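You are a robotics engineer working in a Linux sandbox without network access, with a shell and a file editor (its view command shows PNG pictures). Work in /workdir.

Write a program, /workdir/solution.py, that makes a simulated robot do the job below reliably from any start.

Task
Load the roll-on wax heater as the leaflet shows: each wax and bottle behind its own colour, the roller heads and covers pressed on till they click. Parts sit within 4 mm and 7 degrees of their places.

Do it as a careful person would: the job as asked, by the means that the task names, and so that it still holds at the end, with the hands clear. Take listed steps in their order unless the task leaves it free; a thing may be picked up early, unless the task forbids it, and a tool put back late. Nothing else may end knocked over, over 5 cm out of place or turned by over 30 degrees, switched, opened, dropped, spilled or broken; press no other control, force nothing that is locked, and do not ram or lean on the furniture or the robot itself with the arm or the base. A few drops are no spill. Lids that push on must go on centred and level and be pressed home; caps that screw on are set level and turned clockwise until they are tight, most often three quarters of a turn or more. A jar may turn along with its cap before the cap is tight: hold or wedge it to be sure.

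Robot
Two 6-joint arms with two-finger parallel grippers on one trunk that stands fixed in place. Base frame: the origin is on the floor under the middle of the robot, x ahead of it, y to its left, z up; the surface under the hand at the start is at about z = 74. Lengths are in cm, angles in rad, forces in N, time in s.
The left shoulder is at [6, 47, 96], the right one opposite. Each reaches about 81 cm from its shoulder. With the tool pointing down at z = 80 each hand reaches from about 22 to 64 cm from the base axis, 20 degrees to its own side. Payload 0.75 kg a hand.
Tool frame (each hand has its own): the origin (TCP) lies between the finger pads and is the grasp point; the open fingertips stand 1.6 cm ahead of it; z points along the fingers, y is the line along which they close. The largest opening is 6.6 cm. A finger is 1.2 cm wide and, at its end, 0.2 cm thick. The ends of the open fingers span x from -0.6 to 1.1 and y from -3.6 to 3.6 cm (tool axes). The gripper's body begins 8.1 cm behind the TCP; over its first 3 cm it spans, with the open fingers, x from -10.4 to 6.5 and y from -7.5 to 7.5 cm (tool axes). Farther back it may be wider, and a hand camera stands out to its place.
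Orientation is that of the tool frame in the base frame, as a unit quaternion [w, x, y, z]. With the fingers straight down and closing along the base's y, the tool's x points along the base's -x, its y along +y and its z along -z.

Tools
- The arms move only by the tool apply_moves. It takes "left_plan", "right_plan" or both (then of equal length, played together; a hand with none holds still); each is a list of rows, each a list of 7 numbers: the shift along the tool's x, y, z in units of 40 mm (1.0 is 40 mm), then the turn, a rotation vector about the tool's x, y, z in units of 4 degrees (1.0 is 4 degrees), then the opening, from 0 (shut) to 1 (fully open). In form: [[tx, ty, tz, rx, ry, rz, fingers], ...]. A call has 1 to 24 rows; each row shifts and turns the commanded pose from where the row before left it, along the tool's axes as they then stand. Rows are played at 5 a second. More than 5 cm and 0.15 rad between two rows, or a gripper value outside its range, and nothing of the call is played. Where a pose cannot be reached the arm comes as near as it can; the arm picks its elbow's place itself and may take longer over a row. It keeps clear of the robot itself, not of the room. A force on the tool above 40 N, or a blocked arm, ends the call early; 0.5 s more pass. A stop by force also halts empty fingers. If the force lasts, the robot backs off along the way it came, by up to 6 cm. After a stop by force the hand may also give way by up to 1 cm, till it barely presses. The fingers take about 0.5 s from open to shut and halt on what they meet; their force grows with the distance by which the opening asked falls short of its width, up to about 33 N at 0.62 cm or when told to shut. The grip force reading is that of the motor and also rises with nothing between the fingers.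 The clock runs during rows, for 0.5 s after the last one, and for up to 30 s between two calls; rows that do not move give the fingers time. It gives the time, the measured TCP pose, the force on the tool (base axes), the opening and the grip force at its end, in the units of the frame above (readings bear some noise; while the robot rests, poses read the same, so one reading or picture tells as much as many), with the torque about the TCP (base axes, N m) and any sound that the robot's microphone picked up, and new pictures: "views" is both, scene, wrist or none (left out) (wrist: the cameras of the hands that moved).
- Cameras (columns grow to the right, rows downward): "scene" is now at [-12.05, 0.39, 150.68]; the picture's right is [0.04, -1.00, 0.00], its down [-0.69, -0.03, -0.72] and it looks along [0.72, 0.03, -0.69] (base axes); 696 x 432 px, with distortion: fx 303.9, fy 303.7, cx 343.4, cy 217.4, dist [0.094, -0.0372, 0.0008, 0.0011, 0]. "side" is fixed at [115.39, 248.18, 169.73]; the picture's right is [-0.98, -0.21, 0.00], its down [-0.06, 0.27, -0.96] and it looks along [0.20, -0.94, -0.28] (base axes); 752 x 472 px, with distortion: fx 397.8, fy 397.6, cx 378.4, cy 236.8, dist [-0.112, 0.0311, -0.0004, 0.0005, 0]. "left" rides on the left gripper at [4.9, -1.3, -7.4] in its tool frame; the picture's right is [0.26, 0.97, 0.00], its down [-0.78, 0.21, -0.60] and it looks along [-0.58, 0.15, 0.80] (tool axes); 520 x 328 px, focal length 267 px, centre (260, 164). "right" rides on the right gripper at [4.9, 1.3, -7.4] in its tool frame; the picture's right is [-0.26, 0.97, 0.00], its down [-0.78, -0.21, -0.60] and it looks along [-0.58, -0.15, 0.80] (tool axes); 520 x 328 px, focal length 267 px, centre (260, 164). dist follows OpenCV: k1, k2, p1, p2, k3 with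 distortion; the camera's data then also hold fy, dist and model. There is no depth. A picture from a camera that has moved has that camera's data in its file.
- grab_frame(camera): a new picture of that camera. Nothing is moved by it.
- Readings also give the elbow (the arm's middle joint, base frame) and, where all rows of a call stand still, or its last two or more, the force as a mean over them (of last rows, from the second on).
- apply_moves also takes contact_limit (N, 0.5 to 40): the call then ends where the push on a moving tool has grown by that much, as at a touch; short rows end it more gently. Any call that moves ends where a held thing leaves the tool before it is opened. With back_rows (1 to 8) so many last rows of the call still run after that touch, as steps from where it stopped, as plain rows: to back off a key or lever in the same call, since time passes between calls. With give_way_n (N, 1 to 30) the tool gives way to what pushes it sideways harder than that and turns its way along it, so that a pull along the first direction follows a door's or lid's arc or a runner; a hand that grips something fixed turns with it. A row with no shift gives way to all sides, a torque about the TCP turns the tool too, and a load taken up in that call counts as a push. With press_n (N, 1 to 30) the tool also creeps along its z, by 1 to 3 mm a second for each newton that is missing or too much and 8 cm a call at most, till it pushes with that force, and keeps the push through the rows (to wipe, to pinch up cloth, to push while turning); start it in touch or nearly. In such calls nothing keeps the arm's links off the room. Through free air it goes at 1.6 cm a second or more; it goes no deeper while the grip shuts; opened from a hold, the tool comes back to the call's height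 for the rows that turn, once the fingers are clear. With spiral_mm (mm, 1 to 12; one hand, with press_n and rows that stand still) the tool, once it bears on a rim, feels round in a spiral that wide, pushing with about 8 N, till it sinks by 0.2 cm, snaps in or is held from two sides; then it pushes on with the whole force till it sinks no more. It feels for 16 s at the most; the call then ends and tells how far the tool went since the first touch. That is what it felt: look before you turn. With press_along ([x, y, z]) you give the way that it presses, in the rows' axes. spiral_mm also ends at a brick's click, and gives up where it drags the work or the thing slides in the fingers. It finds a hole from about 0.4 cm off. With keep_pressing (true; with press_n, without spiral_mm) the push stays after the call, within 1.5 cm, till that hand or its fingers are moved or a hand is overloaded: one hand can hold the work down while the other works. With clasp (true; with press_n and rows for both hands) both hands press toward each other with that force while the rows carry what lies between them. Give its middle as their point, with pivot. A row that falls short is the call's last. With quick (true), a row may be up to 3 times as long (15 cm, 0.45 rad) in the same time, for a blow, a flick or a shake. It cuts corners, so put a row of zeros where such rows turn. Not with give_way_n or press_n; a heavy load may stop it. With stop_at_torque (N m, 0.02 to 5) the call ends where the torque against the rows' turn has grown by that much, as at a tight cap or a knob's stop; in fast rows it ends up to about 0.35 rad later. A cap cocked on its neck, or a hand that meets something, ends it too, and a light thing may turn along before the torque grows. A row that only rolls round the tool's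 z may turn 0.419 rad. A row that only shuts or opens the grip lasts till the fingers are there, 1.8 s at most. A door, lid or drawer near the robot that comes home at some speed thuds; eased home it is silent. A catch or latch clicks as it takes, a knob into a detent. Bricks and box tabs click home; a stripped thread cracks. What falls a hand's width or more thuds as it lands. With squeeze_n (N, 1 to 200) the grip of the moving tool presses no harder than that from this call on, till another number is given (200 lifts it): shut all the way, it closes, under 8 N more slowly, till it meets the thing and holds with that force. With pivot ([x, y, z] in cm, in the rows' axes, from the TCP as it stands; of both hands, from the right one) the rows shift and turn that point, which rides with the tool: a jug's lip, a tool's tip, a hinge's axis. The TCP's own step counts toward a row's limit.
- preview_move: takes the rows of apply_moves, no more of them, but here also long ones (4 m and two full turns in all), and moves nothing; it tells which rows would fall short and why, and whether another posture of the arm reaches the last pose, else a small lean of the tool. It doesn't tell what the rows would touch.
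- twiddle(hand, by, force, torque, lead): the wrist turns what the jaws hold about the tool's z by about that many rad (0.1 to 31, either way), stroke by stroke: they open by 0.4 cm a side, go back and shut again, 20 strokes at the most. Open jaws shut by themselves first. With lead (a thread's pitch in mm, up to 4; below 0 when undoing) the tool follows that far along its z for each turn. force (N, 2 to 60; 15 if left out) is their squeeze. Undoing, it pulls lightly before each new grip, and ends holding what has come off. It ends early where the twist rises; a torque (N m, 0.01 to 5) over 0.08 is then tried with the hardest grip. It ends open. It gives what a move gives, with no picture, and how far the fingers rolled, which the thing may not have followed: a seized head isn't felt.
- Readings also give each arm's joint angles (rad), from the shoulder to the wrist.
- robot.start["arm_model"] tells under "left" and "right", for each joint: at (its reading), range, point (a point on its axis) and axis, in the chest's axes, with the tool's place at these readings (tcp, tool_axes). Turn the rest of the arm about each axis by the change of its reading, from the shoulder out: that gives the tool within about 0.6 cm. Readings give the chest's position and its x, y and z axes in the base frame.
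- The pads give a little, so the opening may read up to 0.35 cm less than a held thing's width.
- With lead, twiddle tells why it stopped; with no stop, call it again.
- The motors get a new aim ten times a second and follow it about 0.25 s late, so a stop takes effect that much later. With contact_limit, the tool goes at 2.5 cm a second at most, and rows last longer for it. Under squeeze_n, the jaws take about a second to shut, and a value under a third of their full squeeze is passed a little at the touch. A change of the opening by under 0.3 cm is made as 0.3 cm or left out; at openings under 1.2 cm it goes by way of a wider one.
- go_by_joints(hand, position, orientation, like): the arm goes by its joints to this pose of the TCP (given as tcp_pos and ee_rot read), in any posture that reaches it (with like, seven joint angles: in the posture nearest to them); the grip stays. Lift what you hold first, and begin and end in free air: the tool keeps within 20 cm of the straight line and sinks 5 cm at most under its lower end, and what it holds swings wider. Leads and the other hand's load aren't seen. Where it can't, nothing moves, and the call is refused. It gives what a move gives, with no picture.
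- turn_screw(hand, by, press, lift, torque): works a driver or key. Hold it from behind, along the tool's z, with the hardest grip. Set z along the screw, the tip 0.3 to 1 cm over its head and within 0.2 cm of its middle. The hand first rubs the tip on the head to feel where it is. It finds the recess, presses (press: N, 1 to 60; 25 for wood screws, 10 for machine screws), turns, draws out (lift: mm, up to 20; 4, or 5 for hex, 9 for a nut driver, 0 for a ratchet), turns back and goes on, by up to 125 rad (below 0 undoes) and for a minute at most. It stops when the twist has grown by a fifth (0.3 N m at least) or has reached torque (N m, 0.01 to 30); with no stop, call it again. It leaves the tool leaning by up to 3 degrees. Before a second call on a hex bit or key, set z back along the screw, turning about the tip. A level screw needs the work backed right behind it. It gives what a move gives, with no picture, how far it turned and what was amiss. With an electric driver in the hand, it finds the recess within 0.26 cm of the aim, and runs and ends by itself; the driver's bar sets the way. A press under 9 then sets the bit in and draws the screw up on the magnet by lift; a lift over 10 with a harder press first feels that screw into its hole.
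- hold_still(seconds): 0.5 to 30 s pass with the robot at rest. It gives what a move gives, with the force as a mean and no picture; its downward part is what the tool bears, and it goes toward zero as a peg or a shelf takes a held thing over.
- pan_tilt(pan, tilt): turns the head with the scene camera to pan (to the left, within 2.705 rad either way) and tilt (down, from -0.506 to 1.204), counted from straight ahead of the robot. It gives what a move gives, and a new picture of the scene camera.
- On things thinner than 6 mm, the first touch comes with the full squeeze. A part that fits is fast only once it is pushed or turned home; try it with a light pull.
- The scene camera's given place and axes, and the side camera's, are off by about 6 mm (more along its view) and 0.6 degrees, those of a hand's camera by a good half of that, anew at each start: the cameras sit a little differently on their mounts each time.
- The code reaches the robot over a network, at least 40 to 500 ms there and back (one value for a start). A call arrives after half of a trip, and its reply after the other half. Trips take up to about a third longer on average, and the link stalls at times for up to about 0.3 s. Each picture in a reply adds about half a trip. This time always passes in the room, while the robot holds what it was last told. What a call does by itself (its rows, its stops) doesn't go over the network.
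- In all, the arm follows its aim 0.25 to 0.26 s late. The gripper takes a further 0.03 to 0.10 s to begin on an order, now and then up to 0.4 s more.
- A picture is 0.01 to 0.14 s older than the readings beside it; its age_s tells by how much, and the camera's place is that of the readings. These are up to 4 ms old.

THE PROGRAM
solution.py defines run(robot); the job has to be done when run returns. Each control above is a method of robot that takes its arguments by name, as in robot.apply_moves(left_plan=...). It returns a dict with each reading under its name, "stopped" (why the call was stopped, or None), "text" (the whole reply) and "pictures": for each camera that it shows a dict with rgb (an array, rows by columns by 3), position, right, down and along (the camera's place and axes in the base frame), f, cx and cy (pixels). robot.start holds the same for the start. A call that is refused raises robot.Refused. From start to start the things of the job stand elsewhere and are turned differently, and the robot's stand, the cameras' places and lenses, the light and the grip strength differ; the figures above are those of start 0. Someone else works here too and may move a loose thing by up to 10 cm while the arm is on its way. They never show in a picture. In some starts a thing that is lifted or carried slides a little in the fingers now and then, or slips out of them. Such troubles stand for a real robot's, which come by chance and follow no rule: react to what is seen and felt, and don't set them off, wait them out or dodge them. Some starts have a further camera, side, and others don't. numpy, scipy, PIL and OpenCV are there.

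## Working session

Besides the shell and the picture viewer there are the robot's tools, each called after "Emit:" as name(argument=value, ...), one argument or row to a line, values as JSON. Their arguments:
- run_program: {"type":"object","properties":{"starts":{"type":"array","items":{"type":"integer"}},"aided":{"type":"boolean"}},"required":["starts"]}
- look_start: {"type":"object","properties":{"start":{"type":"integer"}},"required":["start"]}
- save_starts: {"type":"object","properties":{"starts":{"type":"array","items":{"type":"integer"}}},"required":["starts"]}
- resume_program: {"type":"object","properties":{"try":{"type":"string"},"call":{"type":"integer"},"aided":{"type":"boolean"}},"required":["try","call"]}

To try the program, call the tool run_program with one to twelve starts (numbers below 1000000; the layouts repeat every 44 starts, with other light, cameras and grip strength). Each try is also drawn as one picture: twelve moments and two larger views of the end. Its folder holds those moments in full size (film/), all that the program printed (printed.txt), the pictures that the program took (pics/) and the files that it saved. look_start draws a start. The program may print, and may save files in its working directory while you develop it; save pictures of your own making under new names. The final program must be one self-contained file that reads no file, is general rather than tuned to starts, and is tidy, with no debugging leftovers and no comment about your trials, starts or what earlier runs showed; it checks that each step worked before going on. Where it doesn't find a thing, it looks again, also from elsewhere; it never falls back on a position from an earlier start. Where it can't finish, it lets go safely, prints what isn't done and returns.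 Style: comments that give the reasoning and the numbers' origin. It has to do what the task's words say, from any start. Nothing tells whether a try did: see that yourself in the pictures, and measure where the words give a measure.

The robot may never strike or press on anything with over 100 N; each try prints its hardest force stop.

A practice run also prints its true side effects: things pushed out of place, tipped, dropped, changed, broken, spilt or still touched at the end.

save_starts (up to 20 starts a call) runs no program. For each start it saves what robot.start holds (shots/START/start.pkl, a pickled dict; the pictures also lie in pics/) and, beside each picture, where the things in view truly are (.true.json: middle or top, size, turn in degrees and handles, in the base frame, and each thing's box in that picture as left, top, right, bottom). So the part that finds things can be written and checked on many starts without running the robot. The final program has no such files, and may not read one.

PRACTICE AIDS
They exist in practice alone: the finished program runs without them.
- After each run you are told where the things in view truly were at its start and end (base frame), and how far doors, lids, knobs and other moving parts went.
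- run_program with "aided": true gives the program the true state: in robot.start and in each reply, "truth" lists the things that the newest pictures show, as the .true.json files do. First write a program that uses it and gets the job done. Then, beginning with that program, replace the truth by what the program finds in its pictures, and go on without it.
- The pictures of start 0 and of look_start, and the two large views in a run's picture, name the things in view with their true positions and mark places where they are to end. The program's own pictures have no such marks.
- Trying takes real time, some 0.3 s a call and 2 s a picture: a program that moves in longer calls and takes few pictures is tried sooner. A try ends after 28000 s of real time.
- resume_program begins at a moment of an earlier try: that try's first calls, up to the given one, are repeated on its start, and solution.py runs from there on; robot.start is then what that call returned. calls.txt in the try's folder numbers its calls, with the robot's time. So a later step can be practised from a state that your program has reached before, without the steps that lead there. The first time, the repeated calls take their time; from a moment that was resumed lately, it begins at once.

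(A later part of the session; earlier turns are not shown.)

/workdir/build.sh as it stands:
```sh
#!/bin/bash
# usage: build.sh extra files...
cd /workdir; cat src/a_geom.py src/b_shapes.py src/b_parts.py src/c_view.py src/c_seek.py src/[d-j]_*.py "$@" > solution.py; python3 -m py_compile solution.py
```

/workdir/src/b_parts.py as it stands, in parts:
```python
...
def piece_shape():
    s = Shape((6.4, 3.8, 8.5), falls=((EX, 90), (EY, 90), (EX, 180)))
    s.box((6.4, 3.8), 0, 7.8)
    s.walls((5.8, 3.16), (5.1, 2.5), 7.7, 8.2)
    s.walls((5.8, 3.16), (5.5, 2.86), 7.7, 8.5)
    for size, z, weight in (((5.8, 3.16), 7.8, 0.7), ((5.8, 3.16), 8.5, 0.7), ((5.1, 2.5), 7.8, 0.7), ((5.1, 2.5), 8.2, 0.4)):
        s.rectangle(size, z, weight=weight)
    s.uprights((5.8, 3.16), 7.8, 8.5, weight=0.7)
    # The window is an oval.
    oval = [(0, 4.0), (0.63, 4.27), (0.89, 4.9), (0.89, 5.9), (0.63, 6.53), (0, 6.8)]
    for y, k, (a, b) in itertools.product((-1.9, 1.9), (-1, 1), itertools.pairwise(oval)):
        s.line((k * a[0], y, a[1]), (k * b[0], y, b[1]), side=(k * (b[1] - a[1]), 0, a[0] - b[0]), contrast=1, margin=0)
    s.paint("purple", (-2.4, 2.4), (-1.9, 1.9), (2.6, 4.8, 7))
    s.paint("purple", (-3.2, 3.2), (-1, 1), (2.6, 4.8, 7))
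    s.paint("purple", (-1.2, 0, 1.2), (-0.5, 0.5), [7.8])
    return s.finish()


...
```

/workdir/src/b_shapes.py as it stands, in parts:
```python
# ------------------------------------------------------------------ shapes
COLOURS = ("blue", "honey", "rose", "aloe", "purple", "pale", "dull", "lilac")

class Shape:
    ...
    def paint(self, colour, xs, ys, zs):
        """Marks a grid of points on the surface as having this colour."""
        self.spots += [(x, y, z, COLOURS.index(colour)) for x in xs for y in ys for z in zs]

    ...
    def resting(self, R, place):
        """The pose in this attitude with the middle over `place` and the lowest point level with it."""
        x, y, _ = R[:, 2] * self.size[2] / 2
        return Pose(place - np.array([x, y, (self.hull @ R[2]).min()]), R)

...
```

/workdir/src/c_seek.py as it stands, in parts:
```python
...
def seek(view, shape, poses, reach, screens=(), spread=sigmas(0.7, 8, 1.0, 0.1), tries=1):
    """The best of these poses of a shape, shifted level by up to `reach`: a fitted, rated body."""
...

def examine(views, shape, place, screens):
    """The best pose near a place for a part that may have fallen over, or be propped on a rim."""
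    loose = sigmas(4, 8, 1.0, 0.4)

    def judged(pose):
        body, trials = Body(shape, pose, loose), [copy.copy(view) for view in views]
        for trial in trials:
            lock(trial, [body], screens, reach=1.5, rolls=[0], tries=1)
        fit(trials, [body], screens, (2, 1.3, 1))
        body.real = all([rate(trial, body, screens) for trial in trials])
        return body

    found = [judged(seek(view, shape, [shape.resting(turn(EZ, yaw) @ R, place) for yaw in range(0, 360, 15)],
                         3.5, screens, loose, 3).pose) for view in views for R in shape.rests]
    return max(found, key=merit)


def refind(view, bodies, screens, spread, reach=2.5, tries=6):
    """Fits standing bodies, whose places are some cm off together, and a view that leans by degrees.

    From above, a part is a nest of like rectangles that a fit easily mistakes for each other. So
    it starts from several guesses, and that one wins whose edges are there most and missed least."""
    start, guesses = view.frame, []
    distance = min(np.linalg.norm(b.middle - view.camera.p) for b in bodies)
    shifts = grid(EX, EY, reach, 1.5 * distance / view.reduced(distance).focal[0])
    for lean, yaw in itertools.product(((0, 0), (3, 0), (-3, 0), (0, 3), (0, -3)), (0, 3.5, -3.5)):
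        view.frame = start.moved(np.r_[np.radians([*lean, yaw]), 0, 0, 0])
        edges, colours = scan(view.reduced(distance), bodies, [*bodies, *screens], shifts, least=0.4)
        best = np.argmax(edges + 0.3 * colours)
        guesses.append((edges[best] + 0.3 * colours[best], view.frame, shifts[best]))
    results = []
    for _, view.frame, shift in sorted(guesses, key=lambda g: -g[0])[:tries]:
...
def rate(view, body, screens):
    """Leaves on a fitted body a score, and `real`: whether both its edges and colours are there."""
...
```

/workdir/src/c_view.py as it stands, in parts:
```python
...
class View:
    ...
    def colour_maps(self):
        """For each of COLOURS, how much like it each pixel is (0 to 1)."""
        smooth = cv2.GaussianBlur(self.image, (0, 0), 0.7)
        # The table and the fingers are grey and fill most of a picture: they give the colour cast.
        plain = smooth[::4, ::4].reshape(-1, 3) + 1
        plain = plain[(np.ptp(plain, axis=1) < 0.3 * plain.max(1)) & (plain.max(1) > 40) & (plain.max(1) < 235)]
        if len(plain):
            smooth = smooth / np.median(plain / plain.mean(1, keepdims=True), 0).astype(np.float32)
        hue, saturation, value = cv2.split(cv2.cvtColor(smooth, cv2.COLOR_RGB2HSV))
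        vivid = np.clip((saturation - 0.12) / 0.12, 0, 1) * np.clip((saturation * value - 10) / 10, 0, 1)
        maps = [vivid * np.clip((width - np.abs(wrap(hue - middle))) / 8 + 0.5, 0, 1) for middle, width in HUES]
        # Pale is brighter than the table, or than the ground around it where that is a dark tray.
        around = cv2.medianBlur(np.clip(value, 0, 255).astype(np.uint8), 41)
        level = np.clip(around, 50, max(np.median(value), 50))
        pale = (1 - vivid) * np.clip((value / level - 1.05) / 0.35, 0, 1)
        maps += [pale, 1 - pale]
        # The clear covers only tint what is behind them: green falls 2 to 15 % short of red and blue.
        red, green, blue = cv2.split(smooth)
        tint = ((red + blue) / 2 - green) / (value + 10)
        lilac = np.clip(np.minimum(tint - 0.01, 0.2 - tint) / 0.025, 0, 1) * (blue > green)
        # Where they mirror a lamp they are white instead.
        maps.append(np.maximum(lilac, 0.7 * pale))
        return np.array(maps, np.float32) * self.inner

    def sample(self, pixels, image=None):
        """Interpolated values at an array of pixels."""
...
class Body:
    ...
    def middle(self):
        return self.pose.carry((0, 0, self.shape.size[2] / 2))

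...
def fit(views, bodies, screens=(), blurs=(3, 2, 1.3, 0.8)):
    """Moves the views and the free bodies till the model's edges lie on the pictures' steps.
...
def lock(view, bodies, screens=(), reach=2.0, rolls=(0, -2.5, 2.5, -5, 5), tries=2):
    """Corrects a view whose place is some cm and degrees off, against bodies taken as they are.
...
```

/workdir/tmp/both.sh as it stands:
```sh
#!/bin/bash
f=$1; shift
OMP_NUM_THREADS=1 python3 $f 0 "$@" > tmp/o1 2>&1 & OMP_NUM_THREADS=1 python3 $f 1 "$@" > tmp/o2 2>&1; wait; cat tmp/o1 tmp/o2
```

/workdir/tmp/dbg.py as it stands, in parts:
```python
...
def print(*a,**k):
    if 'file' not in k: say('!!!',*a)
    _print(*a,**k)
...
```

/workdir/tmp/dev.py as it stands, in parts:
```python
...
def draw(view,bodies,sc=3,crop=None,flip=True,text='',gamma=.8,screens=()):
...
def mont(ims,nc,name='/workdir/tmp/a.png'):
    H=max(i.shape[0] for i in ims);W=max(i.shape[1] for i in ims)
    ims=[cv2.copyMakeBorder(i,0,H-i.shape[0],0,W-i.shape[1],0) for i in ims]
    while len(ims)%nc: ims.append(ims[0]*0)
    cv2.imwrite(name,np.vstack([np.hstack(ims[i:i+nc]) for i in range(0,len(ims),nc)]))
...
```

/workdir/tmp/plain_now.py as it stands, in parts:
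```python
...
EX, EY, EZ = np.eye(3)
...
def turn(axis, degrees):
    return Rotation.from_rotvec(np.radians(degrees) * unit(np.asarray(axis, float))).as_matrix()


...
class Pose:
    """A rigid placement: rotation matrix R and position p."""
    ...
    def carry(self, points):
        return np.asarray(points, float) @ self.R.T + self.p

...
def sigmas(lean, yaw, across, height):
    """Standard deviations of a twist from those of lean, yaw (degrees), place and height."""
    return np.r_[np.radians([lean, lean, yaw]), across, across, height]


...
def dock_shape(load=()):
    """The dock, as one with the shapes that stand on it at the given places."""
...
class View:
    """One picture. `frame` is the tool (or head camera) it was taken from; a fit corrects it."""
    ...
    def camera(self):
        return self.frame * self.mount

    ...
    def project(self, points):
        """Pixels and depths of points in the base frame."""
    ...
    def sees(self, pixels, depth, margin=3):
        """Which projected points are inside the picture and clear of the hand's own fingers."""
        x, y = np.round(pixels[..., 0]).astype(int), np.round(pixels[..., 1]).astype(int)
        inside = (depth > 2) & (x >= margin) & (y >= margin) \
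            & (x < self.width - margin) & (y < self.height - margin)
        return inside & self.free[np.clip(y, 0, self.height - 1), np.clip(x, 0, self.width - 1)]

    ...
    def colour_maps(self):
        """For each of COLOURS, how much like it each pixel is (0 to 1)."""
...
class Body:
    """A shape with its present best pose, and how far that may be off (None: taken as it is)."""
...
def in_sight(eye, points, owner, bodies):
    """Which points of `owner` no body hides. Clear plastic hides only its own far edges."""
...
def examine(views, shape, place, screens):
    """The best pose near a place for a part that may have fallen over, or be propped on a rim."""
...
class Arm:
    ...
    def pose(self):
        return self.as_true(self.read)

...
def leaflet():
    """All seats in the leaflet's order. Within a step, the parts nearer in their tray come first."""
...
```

View /workdir/tmp/a.png

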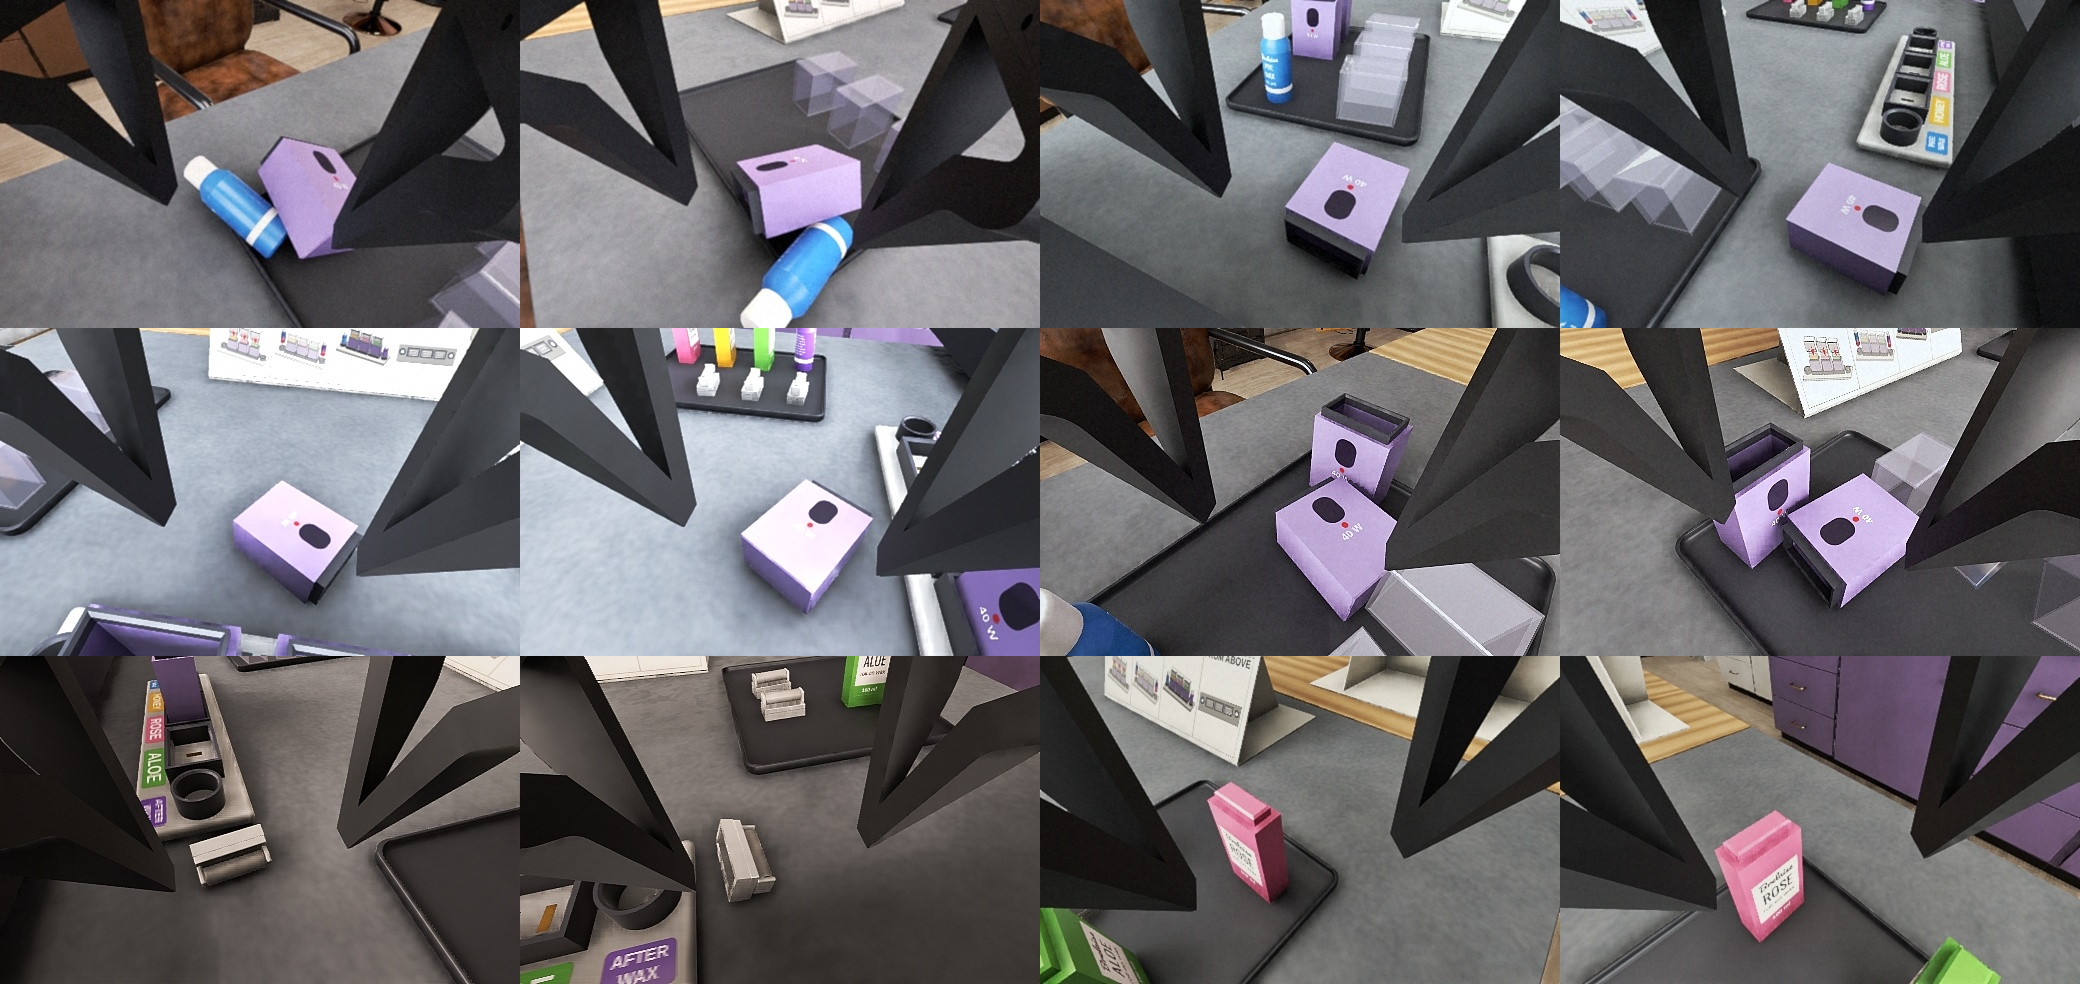

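```bash
cd /workdir && cat tmp/dev.py | head -40; cat > tmp/t60.py <<'E'
exec(open('/workdir/tmp/dev.py').read())
import glob
def f2(v): return '['+' '.join('%.2f'%x for x in np.ravel(v))+']'
SH=[dock_shape()]+list({id(s.kind.shape):s.kind.shape for s in leaflet()}.values())
def shp(size,spot): return [s for s in SH if np.allclose(s.size,size) and np.allclose(s.spots[:1],spot)][0]
def load_ex(f):
    V,size,spot,place,S,T=pickle.load(open(f,'rb')); views=[]
    for rgb,fr,pr,m,sp,fo,ce,free in V:
        v=View(dict(rgb=rgb,f=fo[0],cx=ce[0]+.5,cy=ce[1]+.5,right=EX,down=EY,along=EZ,position=[0,0,0]),Pose(*fr),sp,free); v.prior=Pose(*pr); v.mount=Pose(*m); views.append(v)
    shape=shp(size,spot); screens=[Body(shp(a,b),Pose(*p)) for a,b,p in S]
    key={(6.4,8.5):'piece',(5.0,10.6):'cartridge',(5.0,2.8):'roller',(6.4,5.85):'cover',(3.2,9.45):'bottle'}[(size[0],size[2])]
    c=[t for t in T if key in t['name'] and np.linalg.norm(np.array(t['centre'][:2])-place[:2])<5 and not any(np.linalg.norm(b.middle-t['centre'])<1.5 for b in screens)]
    return views,shape,place,screens,key,c[0] if c else None
if __name__=='__main__':
  F=sorted(glob.glob(sys.argv[2] if len(sys.argv)>2 else 'runs/02[1-9]_start*/ex*.pkl'))[int(sys.argv[1])::2]
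  for f in F:
    views,shape,place,screens,key,t=load_ex(f); t0=time.time()
    r=examine(views,shape,place,screens)
    print(f[5:-4],key,'real' if r.real else '----','sup %.2f/%d'%(r.support,r.shown),'e %.2f c %.2f sc %.2f'%(r.edges,r.colours,r.score),'lean %.0f'%r.pose.lean,
      'T: d %s tilt %.0f'%(f2(r.middle-t['centre']),t['tilt']) if t else 'T: none','%.0fs'%(time.time()-t0),flush=True)
E
./build.sh; timeout 570 tmp/both.sh tmp/t60.py | sort
```

```text
import pickle,json,sys,time,glob
for f in ('a_geom','b_shapes','b_parts','c_view','c_seek','d_arm','e_eye','f_table','g_survey','h_dock','h_take','i_load','j_job','spy'): exec(open(f'/workdir/{"tmp" if f=="spy" else "src"}/{f}.py').read())
def tool(r,h):
    q=r[h+'_ee_rot']; return Pose(r[h+'_tcp_pos'],Rotation.from_quat([*q[1:],q[0]]).as_matrix())
def draw(view,bodies,sc=3,crop=None,flip=True,text='',gamma=.8,screens=()):
    im=cv2.resize((255*(view.rgb[:,:,::-1]/255.)**gamma).astype('u1'),None,fx=sc,fy=sc,interpolation=cv2.INTER_CUBIC)
    for b in bodies:
        t=Trace(view,b,[*bodies,*screens])
        if not len(t): continue
        t.search(3); w=t.misfit(.7)[2]
        for p,a,k in zip(t.pixels,t.along,w):
            p=(p+.5)*sc-.5
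            cv2.line(im,tuple(((p-a*2)*8).astype(int)),tuple(((p+a*2)*8).astype(int)),(0,255,255) if k>.5 else (0,0,255),1,cv2.LINE_AA,3)
    if flip: im=im[::-1,::-1]
    if crop: x,y,w,h=[int(c*sc) for c in crop]; im=im[y:y+h,x:x+w]
    im=np.ascontiguousarray(im); cv2.putText(im,text,(5,20),0,.6,(0,255,255),1)
    return im
def mont(ims,nc,name='/workdir/tmp/a.png'):
    H=max(i.shape[0] for i in ims);W=max(i.shape[1] for i in ims)
    ims=[cv2.copyMakeBorder(i,0,H-i.shape[0],0,W-i.shape[1],0) for i in ims]
    while len(ims)%nc: ims.append(ims[0]*0)
    cv2.imwrite(name,np.vstack([np.hstack(ims[i:i+nc]) for i in range(0,len(ims),nc)]))
def truth_of(s):
    T={}
    for f in glob.glob(f'/workdir/shots/{s}/pics/*.true.json'):
        for t in json.load(open(f))['things']: T[(t['name'],tuple(t['centre']))]=t
    return list(T.values())
class Dummy:
    def __init__(s,start): s.start=start
def sweep_views(s,run='008'):
    st=pickle.load(open(f'/workdir/shots/{s}/start.pkl','rb')); rob=Dummy(st)
    H={n:Hand(rob,n) for n in ('left','right')}
    for n,h in H.items(): h.calibrate(st['pictures'][n])
    V=[];T={}
    for r in pickle.load(open(f'/workdir/runs/{run}_start{s}/log.pkl','rb')):
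        for n in r.get('pictures',{}):
            H[n].note(r); V.append(H[n].view(r))
            for t in r.get('truth',[]): T[(t['name'],tuple(np.round(t['centre'][:2],0)))]=t
    return H,V,list(T.values())
def true_bodies(T):
021_start2/ex01 bottle real sup 0.76/91 e 0.48 c 1.00 sc 0.87 lean 80 T: d [0.02 0.28 0.06] tilt 80 1s
021_start2/ex02 piece ---- sup 0.44/178 e 0.33 c 0.75 sc 0.66 lean 92 T: d [-0.57 -0.25 -0.15] tilt 88 3s
021_start2/ex03 piece ---- sup 0.41/168 e 0.23 c 0.75 sc 0.56 lean 92 T: d [0.59 -0.03 -1.73] tilt 88 3s
021_start2/ex04 piece ---- sup 0.39/156 e 0.23 c 0.70 sc 0.54 lean 94 T: d [-2.20 1.91 -0.88] tilt 88 2s
021_start2/ex05 piece ---- sup 0.42/175 e 0.23 c 0.74 sc 0.56 lean 89 T: d [0.18 0.18 -1.15] tilt 88 3s
021_start2/ex06 piece ---- sup 0.39/123 e 0.06 c 0.53 sc 0.30 lean 92 T: d [-2.81 0.93 -0.09] tilt 88 2s
021_start2/ex07 piece ---- sup 0.41/163 e 0.23 c 0.74 sc 0.56 lean 90 T: d [-0.09 0.05 -1.03] tilt 88 2s
021_start2/ex08 piece ---- sup 0.41/151 e 0.30 c 0.87 sc 0.68 lean 177 T: d [-1.19 0.00 0.86] tilt 88 2s
021_start2/ex09 piece ---- sup 0.39/160 e 0.18 c 0.47 sc 0.39 lean 87 T: d [-0.22 0.30 -2.18] tilt 88 3s
021_start2/ex10 piece ---- sup 0.40/146 e 0.18 c 0.47 sc 0.38 lean 89 T: d [-0.24 -0.26 -2.16] tilt 88 2s
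021_start2/ex11 piece ---- sup 0.40/155 e 0.28 c 0.74 sc 0.60 lean 91 T: d [-0.29 -0.43 -1.66] tilt 88 3s
021_start2/ex12 piece ---- sup 0.41/184 e 0.23 c 0.79 sc 0.58 lean 87 T: d [0.57 0.06 -1.82] tilt 88 2s
021_start2/ex13 piece ---- sup 0.42/150 e 0.30 c 0.89 sc 0.69 lean 177 T: d [-0.90 -0.17 0.49] tilt 88 2s
021_start2/ex14 piece ---- sup 0.42/153 e 0.27 c 0.75 sc 0.60 lean 91 T: d [-0.31 -0.43 -1.47] tilt 88 3s
021_start2/ex15 piece ---- sup 0.42/187 e 0.32 c 0.73 sc 0.64 lean 91 T: d [-0.47 -0.33 -0.03] tilt 88 3s
021_start2/ex16 piece ---- sup 0.38/152 e 0.18 c 0.47 sc 0.39 lean 89 T: d [-0.14 -0.04 -2.24] tilt 88 2s
021_start2/ex17 piece ---- sup 0.41/183 e 0.23 c 0.83 sc 0.61 lean 89 T: d [0.17 -0.10 -1.55] tilt 88 2s
021_start2/ex18 piece ---- sup 0.40/149 e 0.19 c 0.55 sc 0.44 lean 93 T: d [-0.72 0.31 -0.83] tilt 88 2s
021_start2/ex19 roller real sup 0.74/103 e 0.33 c 0.72 sc 0.62 lean 3 T: d [0.10 -0.04 -0.04] tilt 0 2s
021_start2/ex20 bottle real sup 0.81/111 e 0.52 c 1.00 sc 0.92 lean 0 T: d [0.16 -0.23 -0.10] tilt 0 1s
021_start2/ex21 bottle real sup 0.78/105 e 0.52 c 1.00 sc 0.91 lean 1 T: d [0.13 -0.31 -0.17] tilt 0 1s
021_start3/ex01 piece real sup 0.74/186 e 0.42 c 0.62 sc 0.69 lean 89 T: d [0.07 -0.23 0.16] tilt 90 3s
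021_start3/ex02 piece real sup 0.73/186 e 0.43 c 0.50 sc 0.64 lean 90 T: d [0.01 -0.49 0.10] tilt 90 3s
021_start3/ex03 piece real sup 0.74/184 e 0.41 c 0.54 sc 0.64 lean 90 T: d [0.02 -0.48 0.09] tilt 90 3s
021_start3/ex04 piece real sup 0.73/184 e 0.41 c 0.56 sc 0.65 lean 90 T: d [0.02 -0.51 0.10] tilt 90 3s
021_start3/ex05 piece real sup 0.73/184 e 0.41 c 0.58 sc 0.66 lean 90 T: d [0.02 -0.50 0.10] tilt 90 3s
021_start3/ex06 piece real sup 0.73/183 e 0.42 c 0.61 sc 0.68 lean 90 T: d [0.02 -0.49 0.10] tilt 90 3s
021_start3/ex07 piece real sup 0.74/183 e 0.42 c 0.53 sc 0.64 lean 90 T: d [0.03 -0.49 0.09] tilt 90 3s
021_start3/ex08 piece real sup 0.73/186 e 0.42 c 0.58 sc 0.67 lean 90 T: d [0.00 -0.50 0.11] tilt 90 3s
021_start3/ex09 cartridge real sup 0.82/205 e 0.50 c 1.00 sc 0.95 lean 0 T: d [-0.08 0.01 -0.04] tilt 0 2s
021_start3/ex10 cartridge real sup 0.85/157 e 0.57 c 1.00 sc 1.00 lean 92 T: d [0.04 0.15 0.05] tilt 90 2s
021_start3/ex11 cartridge real sup 0.85/155 e 0.54 c 1.00 sc 0.97 lean 90 T: d [-0.04 -0.14 0.12] tilt 90 2s
021_start3/ex12 cartridge real sup 0.81/203 e 0.45 c 1.00 sc 0.90 lean 1 T: d [-0.41 -0.35 0.39] tilt 0 2s
021_start3/ex13 roller ---- sup 0.76/92 e 0.41 c 0.70 sc 0.67 lean 109 T: d [-0.09 -0.29 -0.20] tilt 111 2s
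021_start3/ex14 roller ---- sup 0.36/96 e 0.13 c 0.54 sc 0.35 lean 6 T: none 2s
021_start3/ex15 roller ---- sup 0.36/96 e 0.04 c 0.78 sc 0.38 lean 2 T: none 2s
021_start3/ex16 roller ---- sup 0.50/89 e 0.12 c 0.85 sc 0.48 lean 109 T: none 2s
021_start3/ex17 roller ---- sup 0.38/97 e 0.16 c 0.50 sc 0.36 lean 5 T: none 2s
021_start3/ex18 roller ---- sup 0.51/87 e 0.21 c 0.81 sc 0.54 lean 108 T: none 2s
021_start3/ex19 roller ---- sup 0.62/52 e 0.00 c 0.00 sc 0.00 lean 76 T: none 2s
021_start3/ex20 roller ---- sup 0.69/39 e 0.00 c 0.00 sc 0.00 lean 111 T: none 1s
021_start3/ex21 roller ---- sup 0.51/103 e 0.32 c 0.83 sc 0.66 lean 2 T: none 2s
021_start3/ex22 roller ---- sup 0.57/54 e 0.41 c 0.47 sc 0.53 lean 80 T: none 2s
021_start3/ex23 roller ---- sup 0.54/44 e 0.00 c 0.00 sc 0.00 lean 109 T: none 2s
021_start3/ex24 roller ---- sup 0.54/94 e 0.20 c 0.63 sc 0.46 lean 108 T: none 2s
021_start3/ex25 roller ---- sup 0.55/78 e 0.16 c 0.62 sc 0.41 lean 3 T: none 2s
021_start3/ex26 roller ---- sup 0.58/120 e 0.12 c 0.72 sc 0.43 lean 105 T: none 2s
021_start3/ex27 roller ---- sup 0.38/112 e 0.33 c 0.60 sc 0.57 lean 112 T: none 2s
021_start3/ex28 roller ---- sup 0.57/93 e 0.12 c 0.69 sc 0.41 lean 120 T: none 2s
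021_start3/ex29 roller ---- sup 0.51/95 e 0.17 c 0.67 sc 0.45 lean 91 T: none 2s
021_start3/ex30 roller ---- sup 0.42/97 e 0.15 c 0.48 sc 0.35 lean 2 T: none 2s
021_start3/ex31 roller ---- sup 0.45/99 e 0.06 c 0.44 sc 0.25 lean 7 T: none 2s
021_start3/ex32 roller ---- sup 0.61/106 e 0.25 c 0.94 sc 0.65 lean 86 T: none 2s
021_start3/ex33 roller ---- sup 0.61/94 e 0.34 c 0.42 sc 0.49 lean 2 T: none 2s
021_start3/ex34 roller ---- sup 0.40/104 e 0.25 c 0.63 sc 0.51 lean 111 T: none 2s
021_start3/ex35 roller ---- sup 0.64/94 e 0.08 c 0.67 sc 0.37 lean 6 T: none 2s
021_start3/ex36 roller ---- sup 0.69/91 e 0.23 c 0.90 sc 0.60 lean 88 T: none 2s
021_start3/ex37 roller ---- sup 0.61/96 e 0.35 c 0.66 sc 0.60 lean 2 T: none 2s
021_start3/ex38 roller ---- sup 0.42/84 e 0.04 c 0.58 sc 0.29 lean 99 T: none 2s
021_start3/ex39 roller ---- sup 0.62/110 e 0.28 c 0.87 sc 0.65 lean 88 T: none 2s
021_start3/ex40 roller ---- sup 0.47/94 e 0.15 c 0.42 sc 0.32 lean 12 T: none 2s
021_start3/ex41 roller ---- sup 0.53/117 e 0.36 c 0.89 sc 0.73 lean 110 T: none 2s
021_start3/ex42 cover real sup 0.79/137 e 0.50 c 0.82 sc 0.84 lean 89 T: d [0.12 -0.29 -0.42] tilt 90 2s
021_start3/ex43 bottle real sup 0.84/100 e 0.54 c 1.00 sc 0.92 lean 91 T: d [0.37 0.05 0.13] tilt 90 1s
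021_start3/ex44 bottle real sup 0.82/81 e 0.54 c 1.00 sc 0.90 lean 91 T: d [0.27 -0.17 -0.12] tilt 90 1s
021_start3/ex45 bottle real sup 0.81/106 e 0.48 c 1.00 sc 0.88 lean 1 T: d [0.22 -0.52 -0.13] tilt 0 1s
021_start4/ex01 piece ---- sup 0.77/195 e 0.46 c 0.26 sc 0.55 lean 90 T: d [0.15 -0.10 -0.16] tilt 90 2s
021_start4/ex02 piece real sup 0.76/191 e 0.45 c 0.33 sc 0.57 lean 89 T: d [0.14 -0.13 -0.13] tilt 90 2s
021_start4/ex03 piece ---- sup 0.76/192 e 0.47 c 0.29 sc 0.58 lean 89 T: d [0.20 -0.20 -0.18] tilt 90 2s
021_start4/ex04 piece real sup 0.77/194 e 0.45 c 0.30 sc 0.57 lean 89 T: d [0.19 -0.24 -0.19] tilt 90 2s
021_start4/ex05 piece ---- sup 0.77/196 e 0.46 c 0.25 sc 0.55 lean 89 T: d [0.23 -0.26 -0.22] tilt 90 2s
021_start4/ex06 piece real sup 0.77/193 e 0.44 c 0.37 sc 0.59 lean 89 T: d [0.23 -0.28 -0.20] tilt 90 2s
021_start4/ex07 piece real sup 0.76/192 e 0.45 c 0.42 sc 0.62 lean 89 T: d [0.20 -0.21 -0.21] tilt 90 2s
021_start4/ex08 piece real sup 0.68/183 e 0.46 c 0.36 sc 0.60 lean 90 T: d [-0.32 -0.52 0.55] tilt 90 2s
021_start4/ex09 piece real sup 0.77/192 e 0.45 c 0.35 sc 0.59 lean 89 T: d [0.15 -0.15 -0.17] tilt 90 2s
021_start4/ex10 piece ---- sup 0.77/192 e 0.44 c 0.30 sc 0.55 lean 89 T: d [0.17 -0.13 -0.14] tilt 90 2s
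021_start4/ex11 cartridge real sup 0.76/201 e 0.40 c 0.90 sc 0.80 lean 1 T: d [0.05 0.29 0.17] tilt 0 2s
021_start4/ex12 roller real sup 0.71/102 e 0.47 c 0.80 sc 0.78 lean 112 T: d [0.14 0.30 0.22] tilt 111 2s
021_start4/ex13 cover ---- sup 0.58/125 e 0.34 c 0.82 sc 0.69 lean 89 T: d [-0.10 -0.07 -0.73] tilt 90 1s
021_start4/ex14 cover real sup 0.83/138 e 0.56 c 0.78 sc 0.87 lean 2 T: none 2s
021_start4/ex15 cover real sup 0.65/95 e 0.60 c 0.94 sc 0.95 lean 92 T: none 1s
021_start4/ex16 cover real sup 0.61/133 e 0.37 c 0.93 sc 0.77 lean 87 T: none 2s
021_start6/ex01 piece ---- sup 0.74/207 e 0.51 c 0.48 sc 0.71 lean 89 T: d [0.08 -0.12 0.14] tilt 90 2s
021_start6/ex02 piece ---- sup 0.73/209 e 0.50 c 0.48 sc 0.70 lean 89 T: d [0.27 -0.25 0.06] tilt 90 2s
021_start6/ex03 piece ---- sup 0.73/203 e 0.53 c 0.50 sc 0.73 lean 89 T: d [0.27 -0.28 0.05] tilt 90 2s
021_start6/ex04 piece ---- sup 0.74/208 e 0.51 c 0.54 sc 0.74 lean 89 T: d [0.41 -0.37 0.03] tilt 90 2s
021_start6/ex05 piece ---- sup 0.75/207 e 0.51 c 0.49 sc 0.71 lean 89 T: d [0.38 -0.39 -0.01] tilt 90 2s
021_start6/ex06 piece ---- sup 0.74/194 e 0.52 c 0.47 sc 0.71 lean 89 T: d [0.33 -0.17 -0.08] tilt 90 2s
021_start6/ex07 piece ---- sup 0.74/195 e 0.50 c 0.51 sc 0.71 lean 89 T: d [0.38 -0.23 -0.15] tilt 90 2s
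021_start6/ex08 piece ---- sup 0.73/197 e 0.51 c 0.49 sc 0.72 lean 89 T: d [0.38 -0.25 -0.19] tilt 90 2s
021_start6/ex09 cartridge real sup 0.83/211 e 0.46 c 1.00 sc 0.91 lean 0 T: d [-0.03 -0.00 0.18] tilt 0 2s
021_start6/ex10 roller ---- sup 0.82/115 e 0.48 c 0.98 sc 0.88 lean 172 T: d [0.11 -0.09 0.05] tilt 172 2s
021_start6/ex11 roller real sup 0.48/92 e 0.42 c 0.58 sc 0.63 lean 103 T: none 2s
021_start6/ex12 roller real sup 0.48/95 e 0.41 c 0.57 sc 0.61 lean 103 T: none 2s
021_start6/ex13 bottle real sup 0.82/102 e 0.48 c 1.00 sc 0.88 lean 91 T: d [0.06 0.13 -0.16] tilt 90 1s
021_start6/ex14 bottle real sup 0.80/107 e 0.45 c 1.00 sc 0.85 lean 1 T: d [0.10 -0.47 -0.22] tilt 0 1s
```

```bash
cd /workdir && cat > tmp/t61.py <<'E'
src=open('/workdir/tmp/t60.py').read(); exec(src[:src.index("if __name__")])
for f in ('021_start4/ex01','021_start6/ex01','021_start3/ex01'):
    views,shape,place,screens,key,t=load_ex(f'runs/{f}.pkl'); r=examine(views,shape,place,screens)
    for v in views:
        pts=r.pose.carry(shape.spots[:,:3]); k=v.sees(*v.project(pts))&in_sight(v.camera.p,pts,r,[r])
        px=v.project(pts[k])[0].round().astype(int); rgb=v.image[px[:,1],px[:,0]]; hsv=cv2.cvtColor(rgb[None],cv2.COLOR_RGB2HSV)[0]
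        print(f,[(tuple(np.round(h*(1,100,1)).astype(int).tolist()),round(float(c),1)) for h,c in zip(hsv,v.colour_maps[4][px[:,1],px[:,0]])])
ims=[]
for f in ('021_start4/ex13','021_start4/ex14','021_start4/ex15','021_start4/ex16','021_start6/ex10','021_start3/ex13'):
    views,shape,place,screens,key,t=load_ex(f'runs/{f}.pkl'); r=examine(views,shape,place,screens)
    ims+=[draw(v,[r],1,screens=screens,text=f) for v in views]
mont(ims,4)
E
python3 tmp/t61.py
```

```text
021_start4/ex01 [((279, 13, 253), 0.0), ((271, 15, 255), 0.0), ((264, 20, 255), 0.0), ((304, 5, 255), 0.0), ((300, 6, 255), 0.0), ((303, 7, 255), 0.0), ((253, 34, 122), 1.0), ((257, 32, 87), 1.0), ((253, 33, 70), 0.8), ((255, 40, 182), 1.0), ((253, 36, 128), 1.0), ((256, 33, 90), 1.0)]
021_start4/ex01 [((300, 5, 255), 0.0), ((304, 7, 255), 0.0), ((290, 9, 253), 0.0), ((300, 3, 255), 0.0), ((300, 4, 254), 0.0), ((308, 3, 255), 0.0), ((252, 32, 180), 1.0), ((250, 30, 147), 1.0), ((246, 24, 128), 0.5), ((253, 21, 220), 0.3), ((252, 30, 151), 1.0), ((249, 29, 158), 1.0)]
021_start6/ex01 [((262, 17, 229), 0.2), ((260, 17, 229), 0.2), ((263, 19, 223), 0.4), ((266, 18, 226), 0.3), ((262, 17, 228), 0.2), ((259, 19, 216), 0.4), ((258, 17, 174), 0.2), ((259, 19, 149), 0.3), ((245, 18, 66), 0.0), ((259, 14, 221), 0.0), ((261, 16, 179), 0.2), ((261, 18, 185), 0.3), ((260, 38, 24), 0.0), ((240, 43, 21), 0.0), ((255, 53, 15), 0.0)]
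021_start6/ex01 [((260, 17, 212), 0.2), ((257, 16, 217), 0.1), ((259, 14, 215), 0.0), ((259, 17, 223), 0.1), ((260, 18, 220), 0.2), ((260, 17, 214), 0.2), ((261, 29, 69), 0.8), ((260, 32, 56), 0.7), ((265, 35, 55), 0.7), ((254, 28, 79), 1.0), ((257, 26, 69), 0.8), ((265, 33, 66), 0.9)]
021_start3/ex01 [((269, 19, 222), 0.5), ((271, 22, 218), 0.6), ((273, 27, 199), 1.0), ((269, 21, 210), 0.6), ((269, 20, 213), 0.5), ((270, 22, 211), 0.6), ((271, 27, 197), 1.0), ((269, 26, 195), 1.0), ((271, 30, 188), 1.0), ((265, 19, 226), 0.4), ((268, 20, 220), 0.5), ((267, 21, 219), 0.6)]
021_start3/ex01 [((269, 20, 240), 0.5), ((269, 22, 232), 0.7), ((272, 24, 222), 0.9), ((271, 18, 238), 0.4), ((272, 19, 232), 0.5), ((270, 20, 229), 0.6), ((272, 23, 219), 0.8), ((269, 29, 195), 1.0), ((269, 28, 201), 1.0), ((269, 20, 237), 0.5), ((266, 20, 234), 0.6), ((264, 21, 239), 0.6), ((262, 15, 73), 0.0), ((276, 14, 70), 0.0), ((253, 10, 90), 0.0)]
```

View /workdir/tmp/a.png

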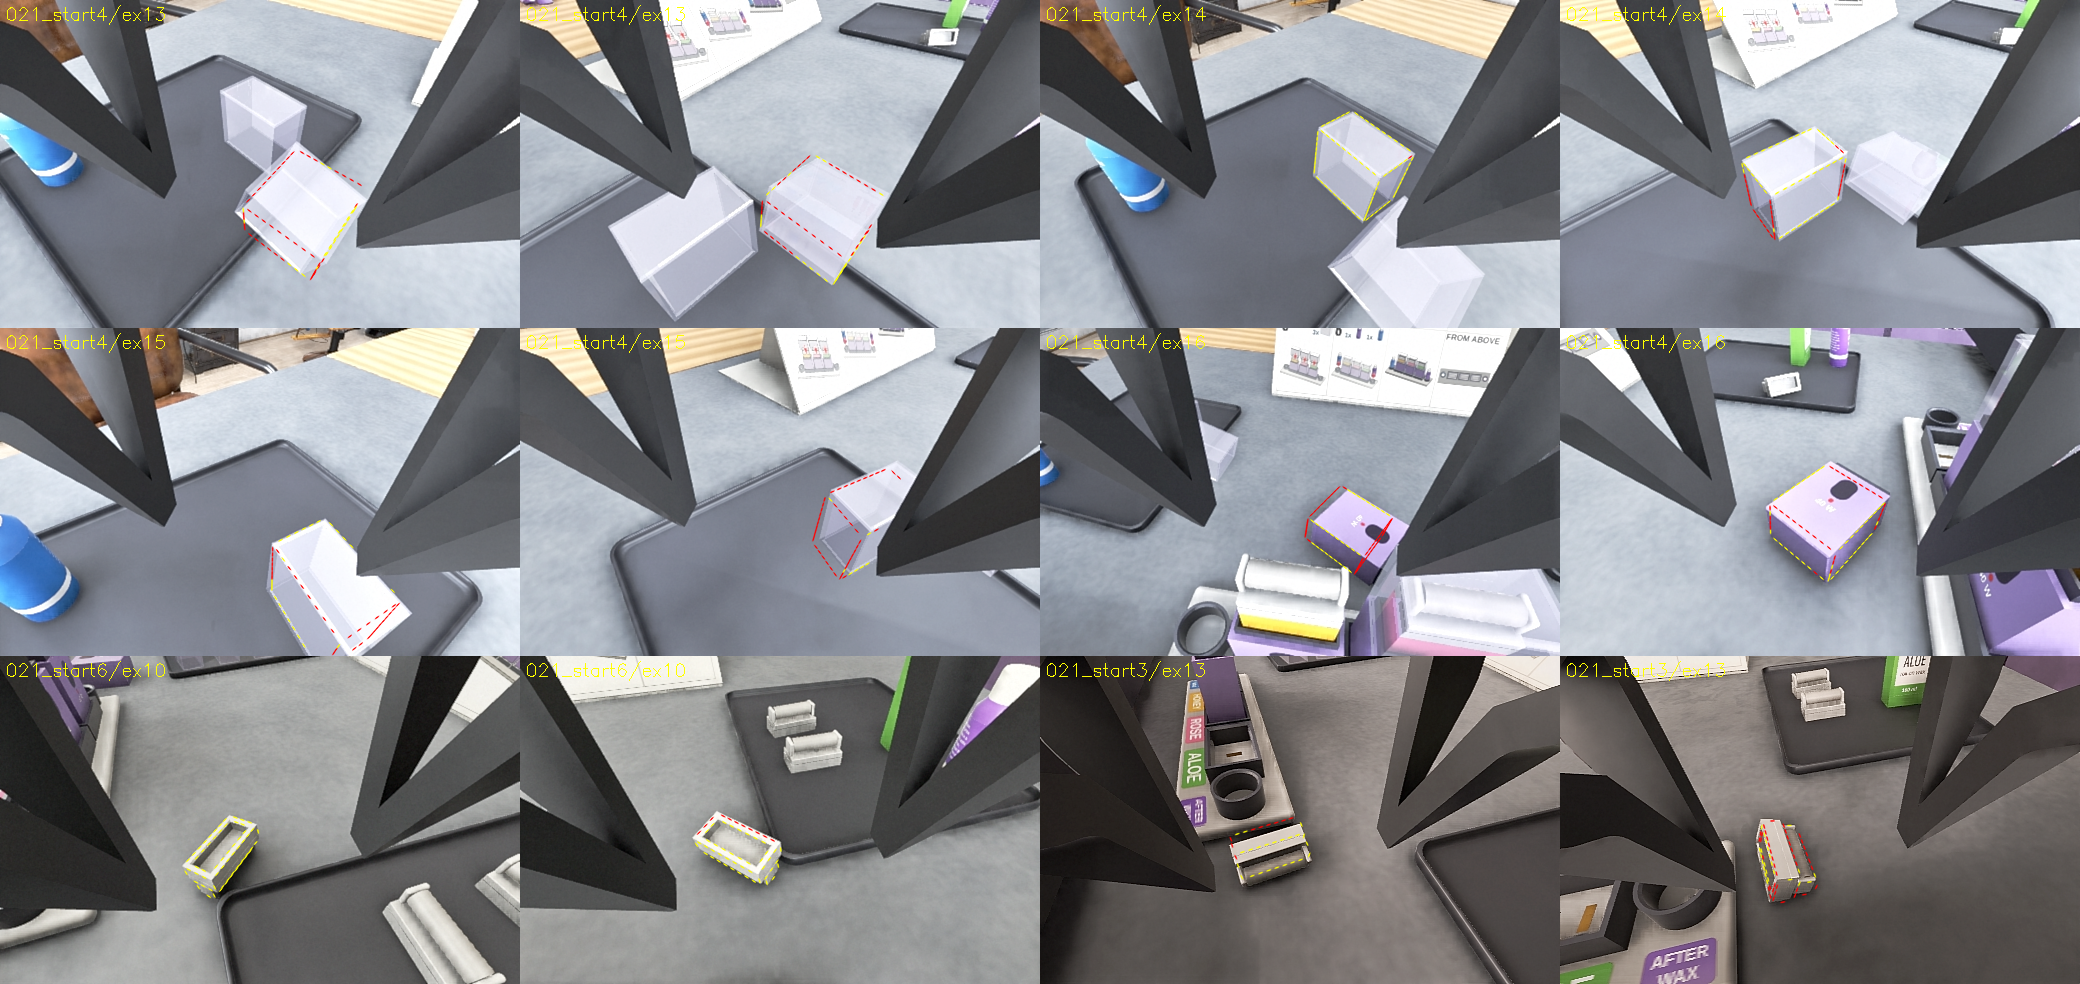

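```bash
cd /workdir && python3 - <<'E'
def sub(p,a,b):
    s=open(p).read(); assert s.count(a)==1,(p,a,s.count(a)); open(p,'w').write(s.replace(a,b))
sub('src/b_shapes.py','"dull", "lilac")','"dull", "lilac", "mauve")')
sub('src/b_parts.py','''    s.paint("purple", (-2.4, 2.4), (-1.9, 1.9), (2.6, 4.8, 7))''','''    s.paint("mauve", (-2.4, 2.4), (-1.9, 1.9), (2.6, 4.8, 7))''')
sub('src/c_view.py','''        maps.append(np.maximum(lilac, 0.7 * pale))
''','''        maps.append(np.maximum(lilac, 0.7 * pale))
        # The broad face of a hand piece is purple, but washed out like that where it is turned up.
        maps.append(np.maximum(maps[COLOURS.index("purple")], 0.8 * lilac))
''')
s=open('src/c_seek.py').read()
old=s[s.index("def examine"):s.index("def refind")]
new='''def examine(views, shape, place, screens):
    """The best pose near a place for a part that may have fallen over; `real` if it is there.

    Where no attitude of rest fits, it may be propped on something: the best is then jostled."""
    loose, chance = sigmas(5, 8, 1.0, 0.5), np.random.default_rng(0)

    def judged(pose):
        body, trials = Body(shape, pose, loose), [copy.copy(view) for view in views]
        for trial in trials:
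            lock(trial, [body], screens, reach=1.5, rolls=[0], tries=1)
        fit(trials, [body], screens, (3, 2, 1.3, 1))
        ratings = []
        for trial in trials:
            rate(trial, body, screens)
            ratings.append((body.edges, body.colours))
        body.edges, body.colours = np.mean(ratings, 0)
        body.real = body.support > 0.7 and body.shown > 50 and body.edges > 0.33 and body.colours > 0.3
        return body

    best = max((judged(seek(view, shape, [shape.resting(turn(EZ, yaw) @ R, place) for yaw in range(0, 360, 15)],
                            3.5, screens, loose, 3).pose) for view in views for R in shape.rests), key=merit)
    for _ in range(12):
        if best.real or best.colours < 0.5:
            break
        poses = [shape.resting(turn(chance.normal(size=3), chance.uniform(0, 50)) @ best.pose.R,
                               np.r_[best.middle[:2], place[2] + chance.uniform(0, 0.8)]) for _ in range(30)]
        best = max([best] + [judged(seek(view, shape, poses, 2.5, screens, loose, 3).pose) for view in views], key=merit)
    return best


'''
open('src/c_seek.py','w').write(s.replace(old,new))
E
sed -i 's/and np.allclose(s.spots\[:1\],spot)\]\[0\]/and (np.allclose(s.spots[:1],spot) or size[2]==8.5)][0]/' tmp/t60.py
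timeout 575 tmp/both.sh tmp/t60.py | sort | grep -v "piece real\|bottle real\|cartridge real" | cut -c5-
```

```text
start2/ex03 piece ---- sup 0.40/156 e 0.14 c 0.75 sc 0.61 lean 94 T: d [-2.13 1.75 -0.90] tilt 88 9s
start2/ex04 piece ---- sup 0.43/135 e 0.23 c 0.75 sc 0.62 lean 99 T: d [-1.10 -0.20 -0.00] tilt 88 8s
start2/ex08 piece ---- sup 0.50/154 e 0.32 c 0.83 sc 0.77 lean 129 T: d [-0.28 -0.17 1.09] tilt 88 8s
start2/ex09 piece ---- sup 0.43/158 e 0.20 c 0.87 sc 0.55 lean 110 T: d [-1.37 -0.77 0.63] tilt 88 9s
start2/ex13 piece ---- sup 0.53/128 e 0.21 c 0.64 sc 0.48 lean 147 T: d [-2.81 -0.16 2.13] tilt 88 9s
start2/ex15 piece ---- sup 0.59/198 e 0.41 c 0.82 sc 0.77 lean 93 T: d [-0.23 -0.55 -0.03] tilt 88 9s
start2/ex16 piece ---- sup 0.39/170 e 0.14 c 0.66 sc 0.59 lean 99 T: d [-2.63 2.43 -0.09] tilt 88 9s
start2/ex18 piece ---- sup 0.48/105 e 0.19 c 0.88 sc 0.53 lean 152 T: d [-2.58 0.25 2.37] tilt 88 8s
start2/ex19 roller real sup 0.74/103 e 0.34 c 0.74 sc 0.61 lean 4 T: d [0.11 -0.04 -0.05] tilt 0 2s
start3/ex13 roller real sup 0.80/91 e 0.42 c 0.66 sc 0.68 lean 110 T: d [-0.05 -0.55 -0.22] tilt 111 3s
start3/ex14 roller ---- sup 0.39/84 e 0.22 c 0.38 sc 0.24 lean 26 T: none 5s
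start3/ex15 roller ---- sup 0.38/96 e 0.16 c 0.61 sc 0.36 lean 4 T: none 7s
start3/ex16 roller ---- sup 0.50/86 e 0.15 c 0.72 sc 0.43 lean 107 T: none 7s
start3/ex17 roller ---- sup 0.38/96 e 0.18 c 0.56 sc 0.38 lean 5 T: none 7s
start3/ex18 roller ---- sup 0.62/82 e 0.37 c 0.71 sc 0.78 lean 90 T: none 7s
start3/ex19 roller ---- sup 0.55/42 e 0.17 c 0.30 sc 0.00 lean 73 T: none 2s
start3/ex20 roller ---- sup 0.68/38 e 0.02 c 0.15 sc 0.00 lean 111 T: none 1s
start3/ex21 roller ---- sup 0.52/101 e 0.23 c 0.64 sc 0.67 lean 2 T: none 7s
start3/ex22 roller ---- sup 0.58/54 e 0.21 c 0.28 sc 0.57 lean 79 T: none 2s
start3/ex23 roller ---- sup 0.56/45 e 0.19 c 0.19 sc 0.00 lean 109 T: none 2s
start3/ex24 roller ---- sup 0.55/96 e 0.29 c 0.69 sc 0.55 lean 84 T: none 7s
start3/ex25 roller ---- sup 0.55/78 e 0.16 c 0.73 sc 0.41 lean 3 T: none 7s
start3/ex26 roller ---- sup 0.59/120 e 0.25 c 0.59 sc 0.43 lean 105 T: none 8s
start3/ex27 roller ---- sup 0.46/85 e 0.18 c 0.76 sc 0.46 lean 116 T: none 7s
start3/ex28 roller ---- sup 0.58/114 e 0.08 c 0.69 sc 0.31 lean 139 T: none 8s
start3/ex29 roller ---- sup 0.50/95 e 0.24 c 0.74 sc 0.46 lean 91 T: none 7s
start3/ex30 roller ---- sup 0.44/88 e 0.17 c 0.48 sc 0.30 lean 3 T: none 2s
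start3/ex31 roller ---- sup 0.54/79 e 0.23 c 0.49 sc 0.61 lean 74 T: none 2s
start3/ex32 roller ---- sup 0.62/112 e 0.15 c 0.79 sc 0.67 lean 85 T: none 7s
start3/ex33 roller ---- sup 0.63/93 e 0.16 c 0.40 sc 0.50 lean 2 T: none 2s
start3/ex34 roller ---- sup 0.45/94 e 0.16 c 0.54 sc 0.30 lean 7 T: none 7s
start3/ex35 roller ---- sup 0.67/91 e 0.15 c 0.65 sc 0.26 lean 31 T: none 7s
start3/ex36 roller ---- sup 0.68/93 e 0.20 c 0.53 sc 0.51 lean 21 T: none 7s
start3/ex37 roller ---- sup 0.73/96 e 0.27 c 0.53 sc 0.61 lean 4 T: none 7s
start3/ex38 roller ---- sup 0.52/73 e 0.21 c 0.52 sc 0.42 lean 11 T: none 7s
start3/ex39 roller ---- sup 0.69/94 e 0.25 c 0.43 sc 0.57 lean 2 T: none 2s
start3/ex40 roller ---- sup 0.47/94 e 0.18 c 0.45 sc 0.32 lean 12 T: none 2s
start3/ex41 roller ---- sup 0.55/109 e 0.26 c 0.73 sc 0.66 lean 110 T: none 7s
start3/ex42 cover real sup 0.85/120 e 0.60 c 0.80 sc 0.88 lean 89 T: d [-0.33 -0.41 0.12] tilt 90 1s
start4/ex12 roller real sup 0.71/103 e 0.47 c 0.65 sc 0.78 lean 112 T: d [0.13 0.32 0.23] tilt 111 2s
start4/ex13 cover real sup 0.83/115 e 0.50 c 0.69 sc 0.75 lean 89 T: d [-0.30 0.20 -0.09] tilt 90 2s
start4/ex14 cover real sup 0.83/138 e 0.57 c 0.76 sc 0.87 lean 2 T: none 2s
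start4/ex15 cover real sup 0.73/91 e 0.58 c 0.86 sc 0.95 lean 92 T: none 2s
start4/ex16 cover ---- sup 0.61/133 e 0.34 c 0.87 sc 0.77 lean 87 T: none 7s
start6/ex10 roller real sup 0.82/115 e 0.47 c 0.63 sc 0.88 lean 172 T: d [0.11 -0.09 0.05] tilt 172 2s
start6/ex11 roller ---- sup 0.50/93 e 0.36 c 0.60 sc 0.63 lean 103 T: none 7s
start6/ex12 roller ---- sup 0.49/94 e 0.32 c 0.66 sc 0.63 lean 104 T: none 7s
```

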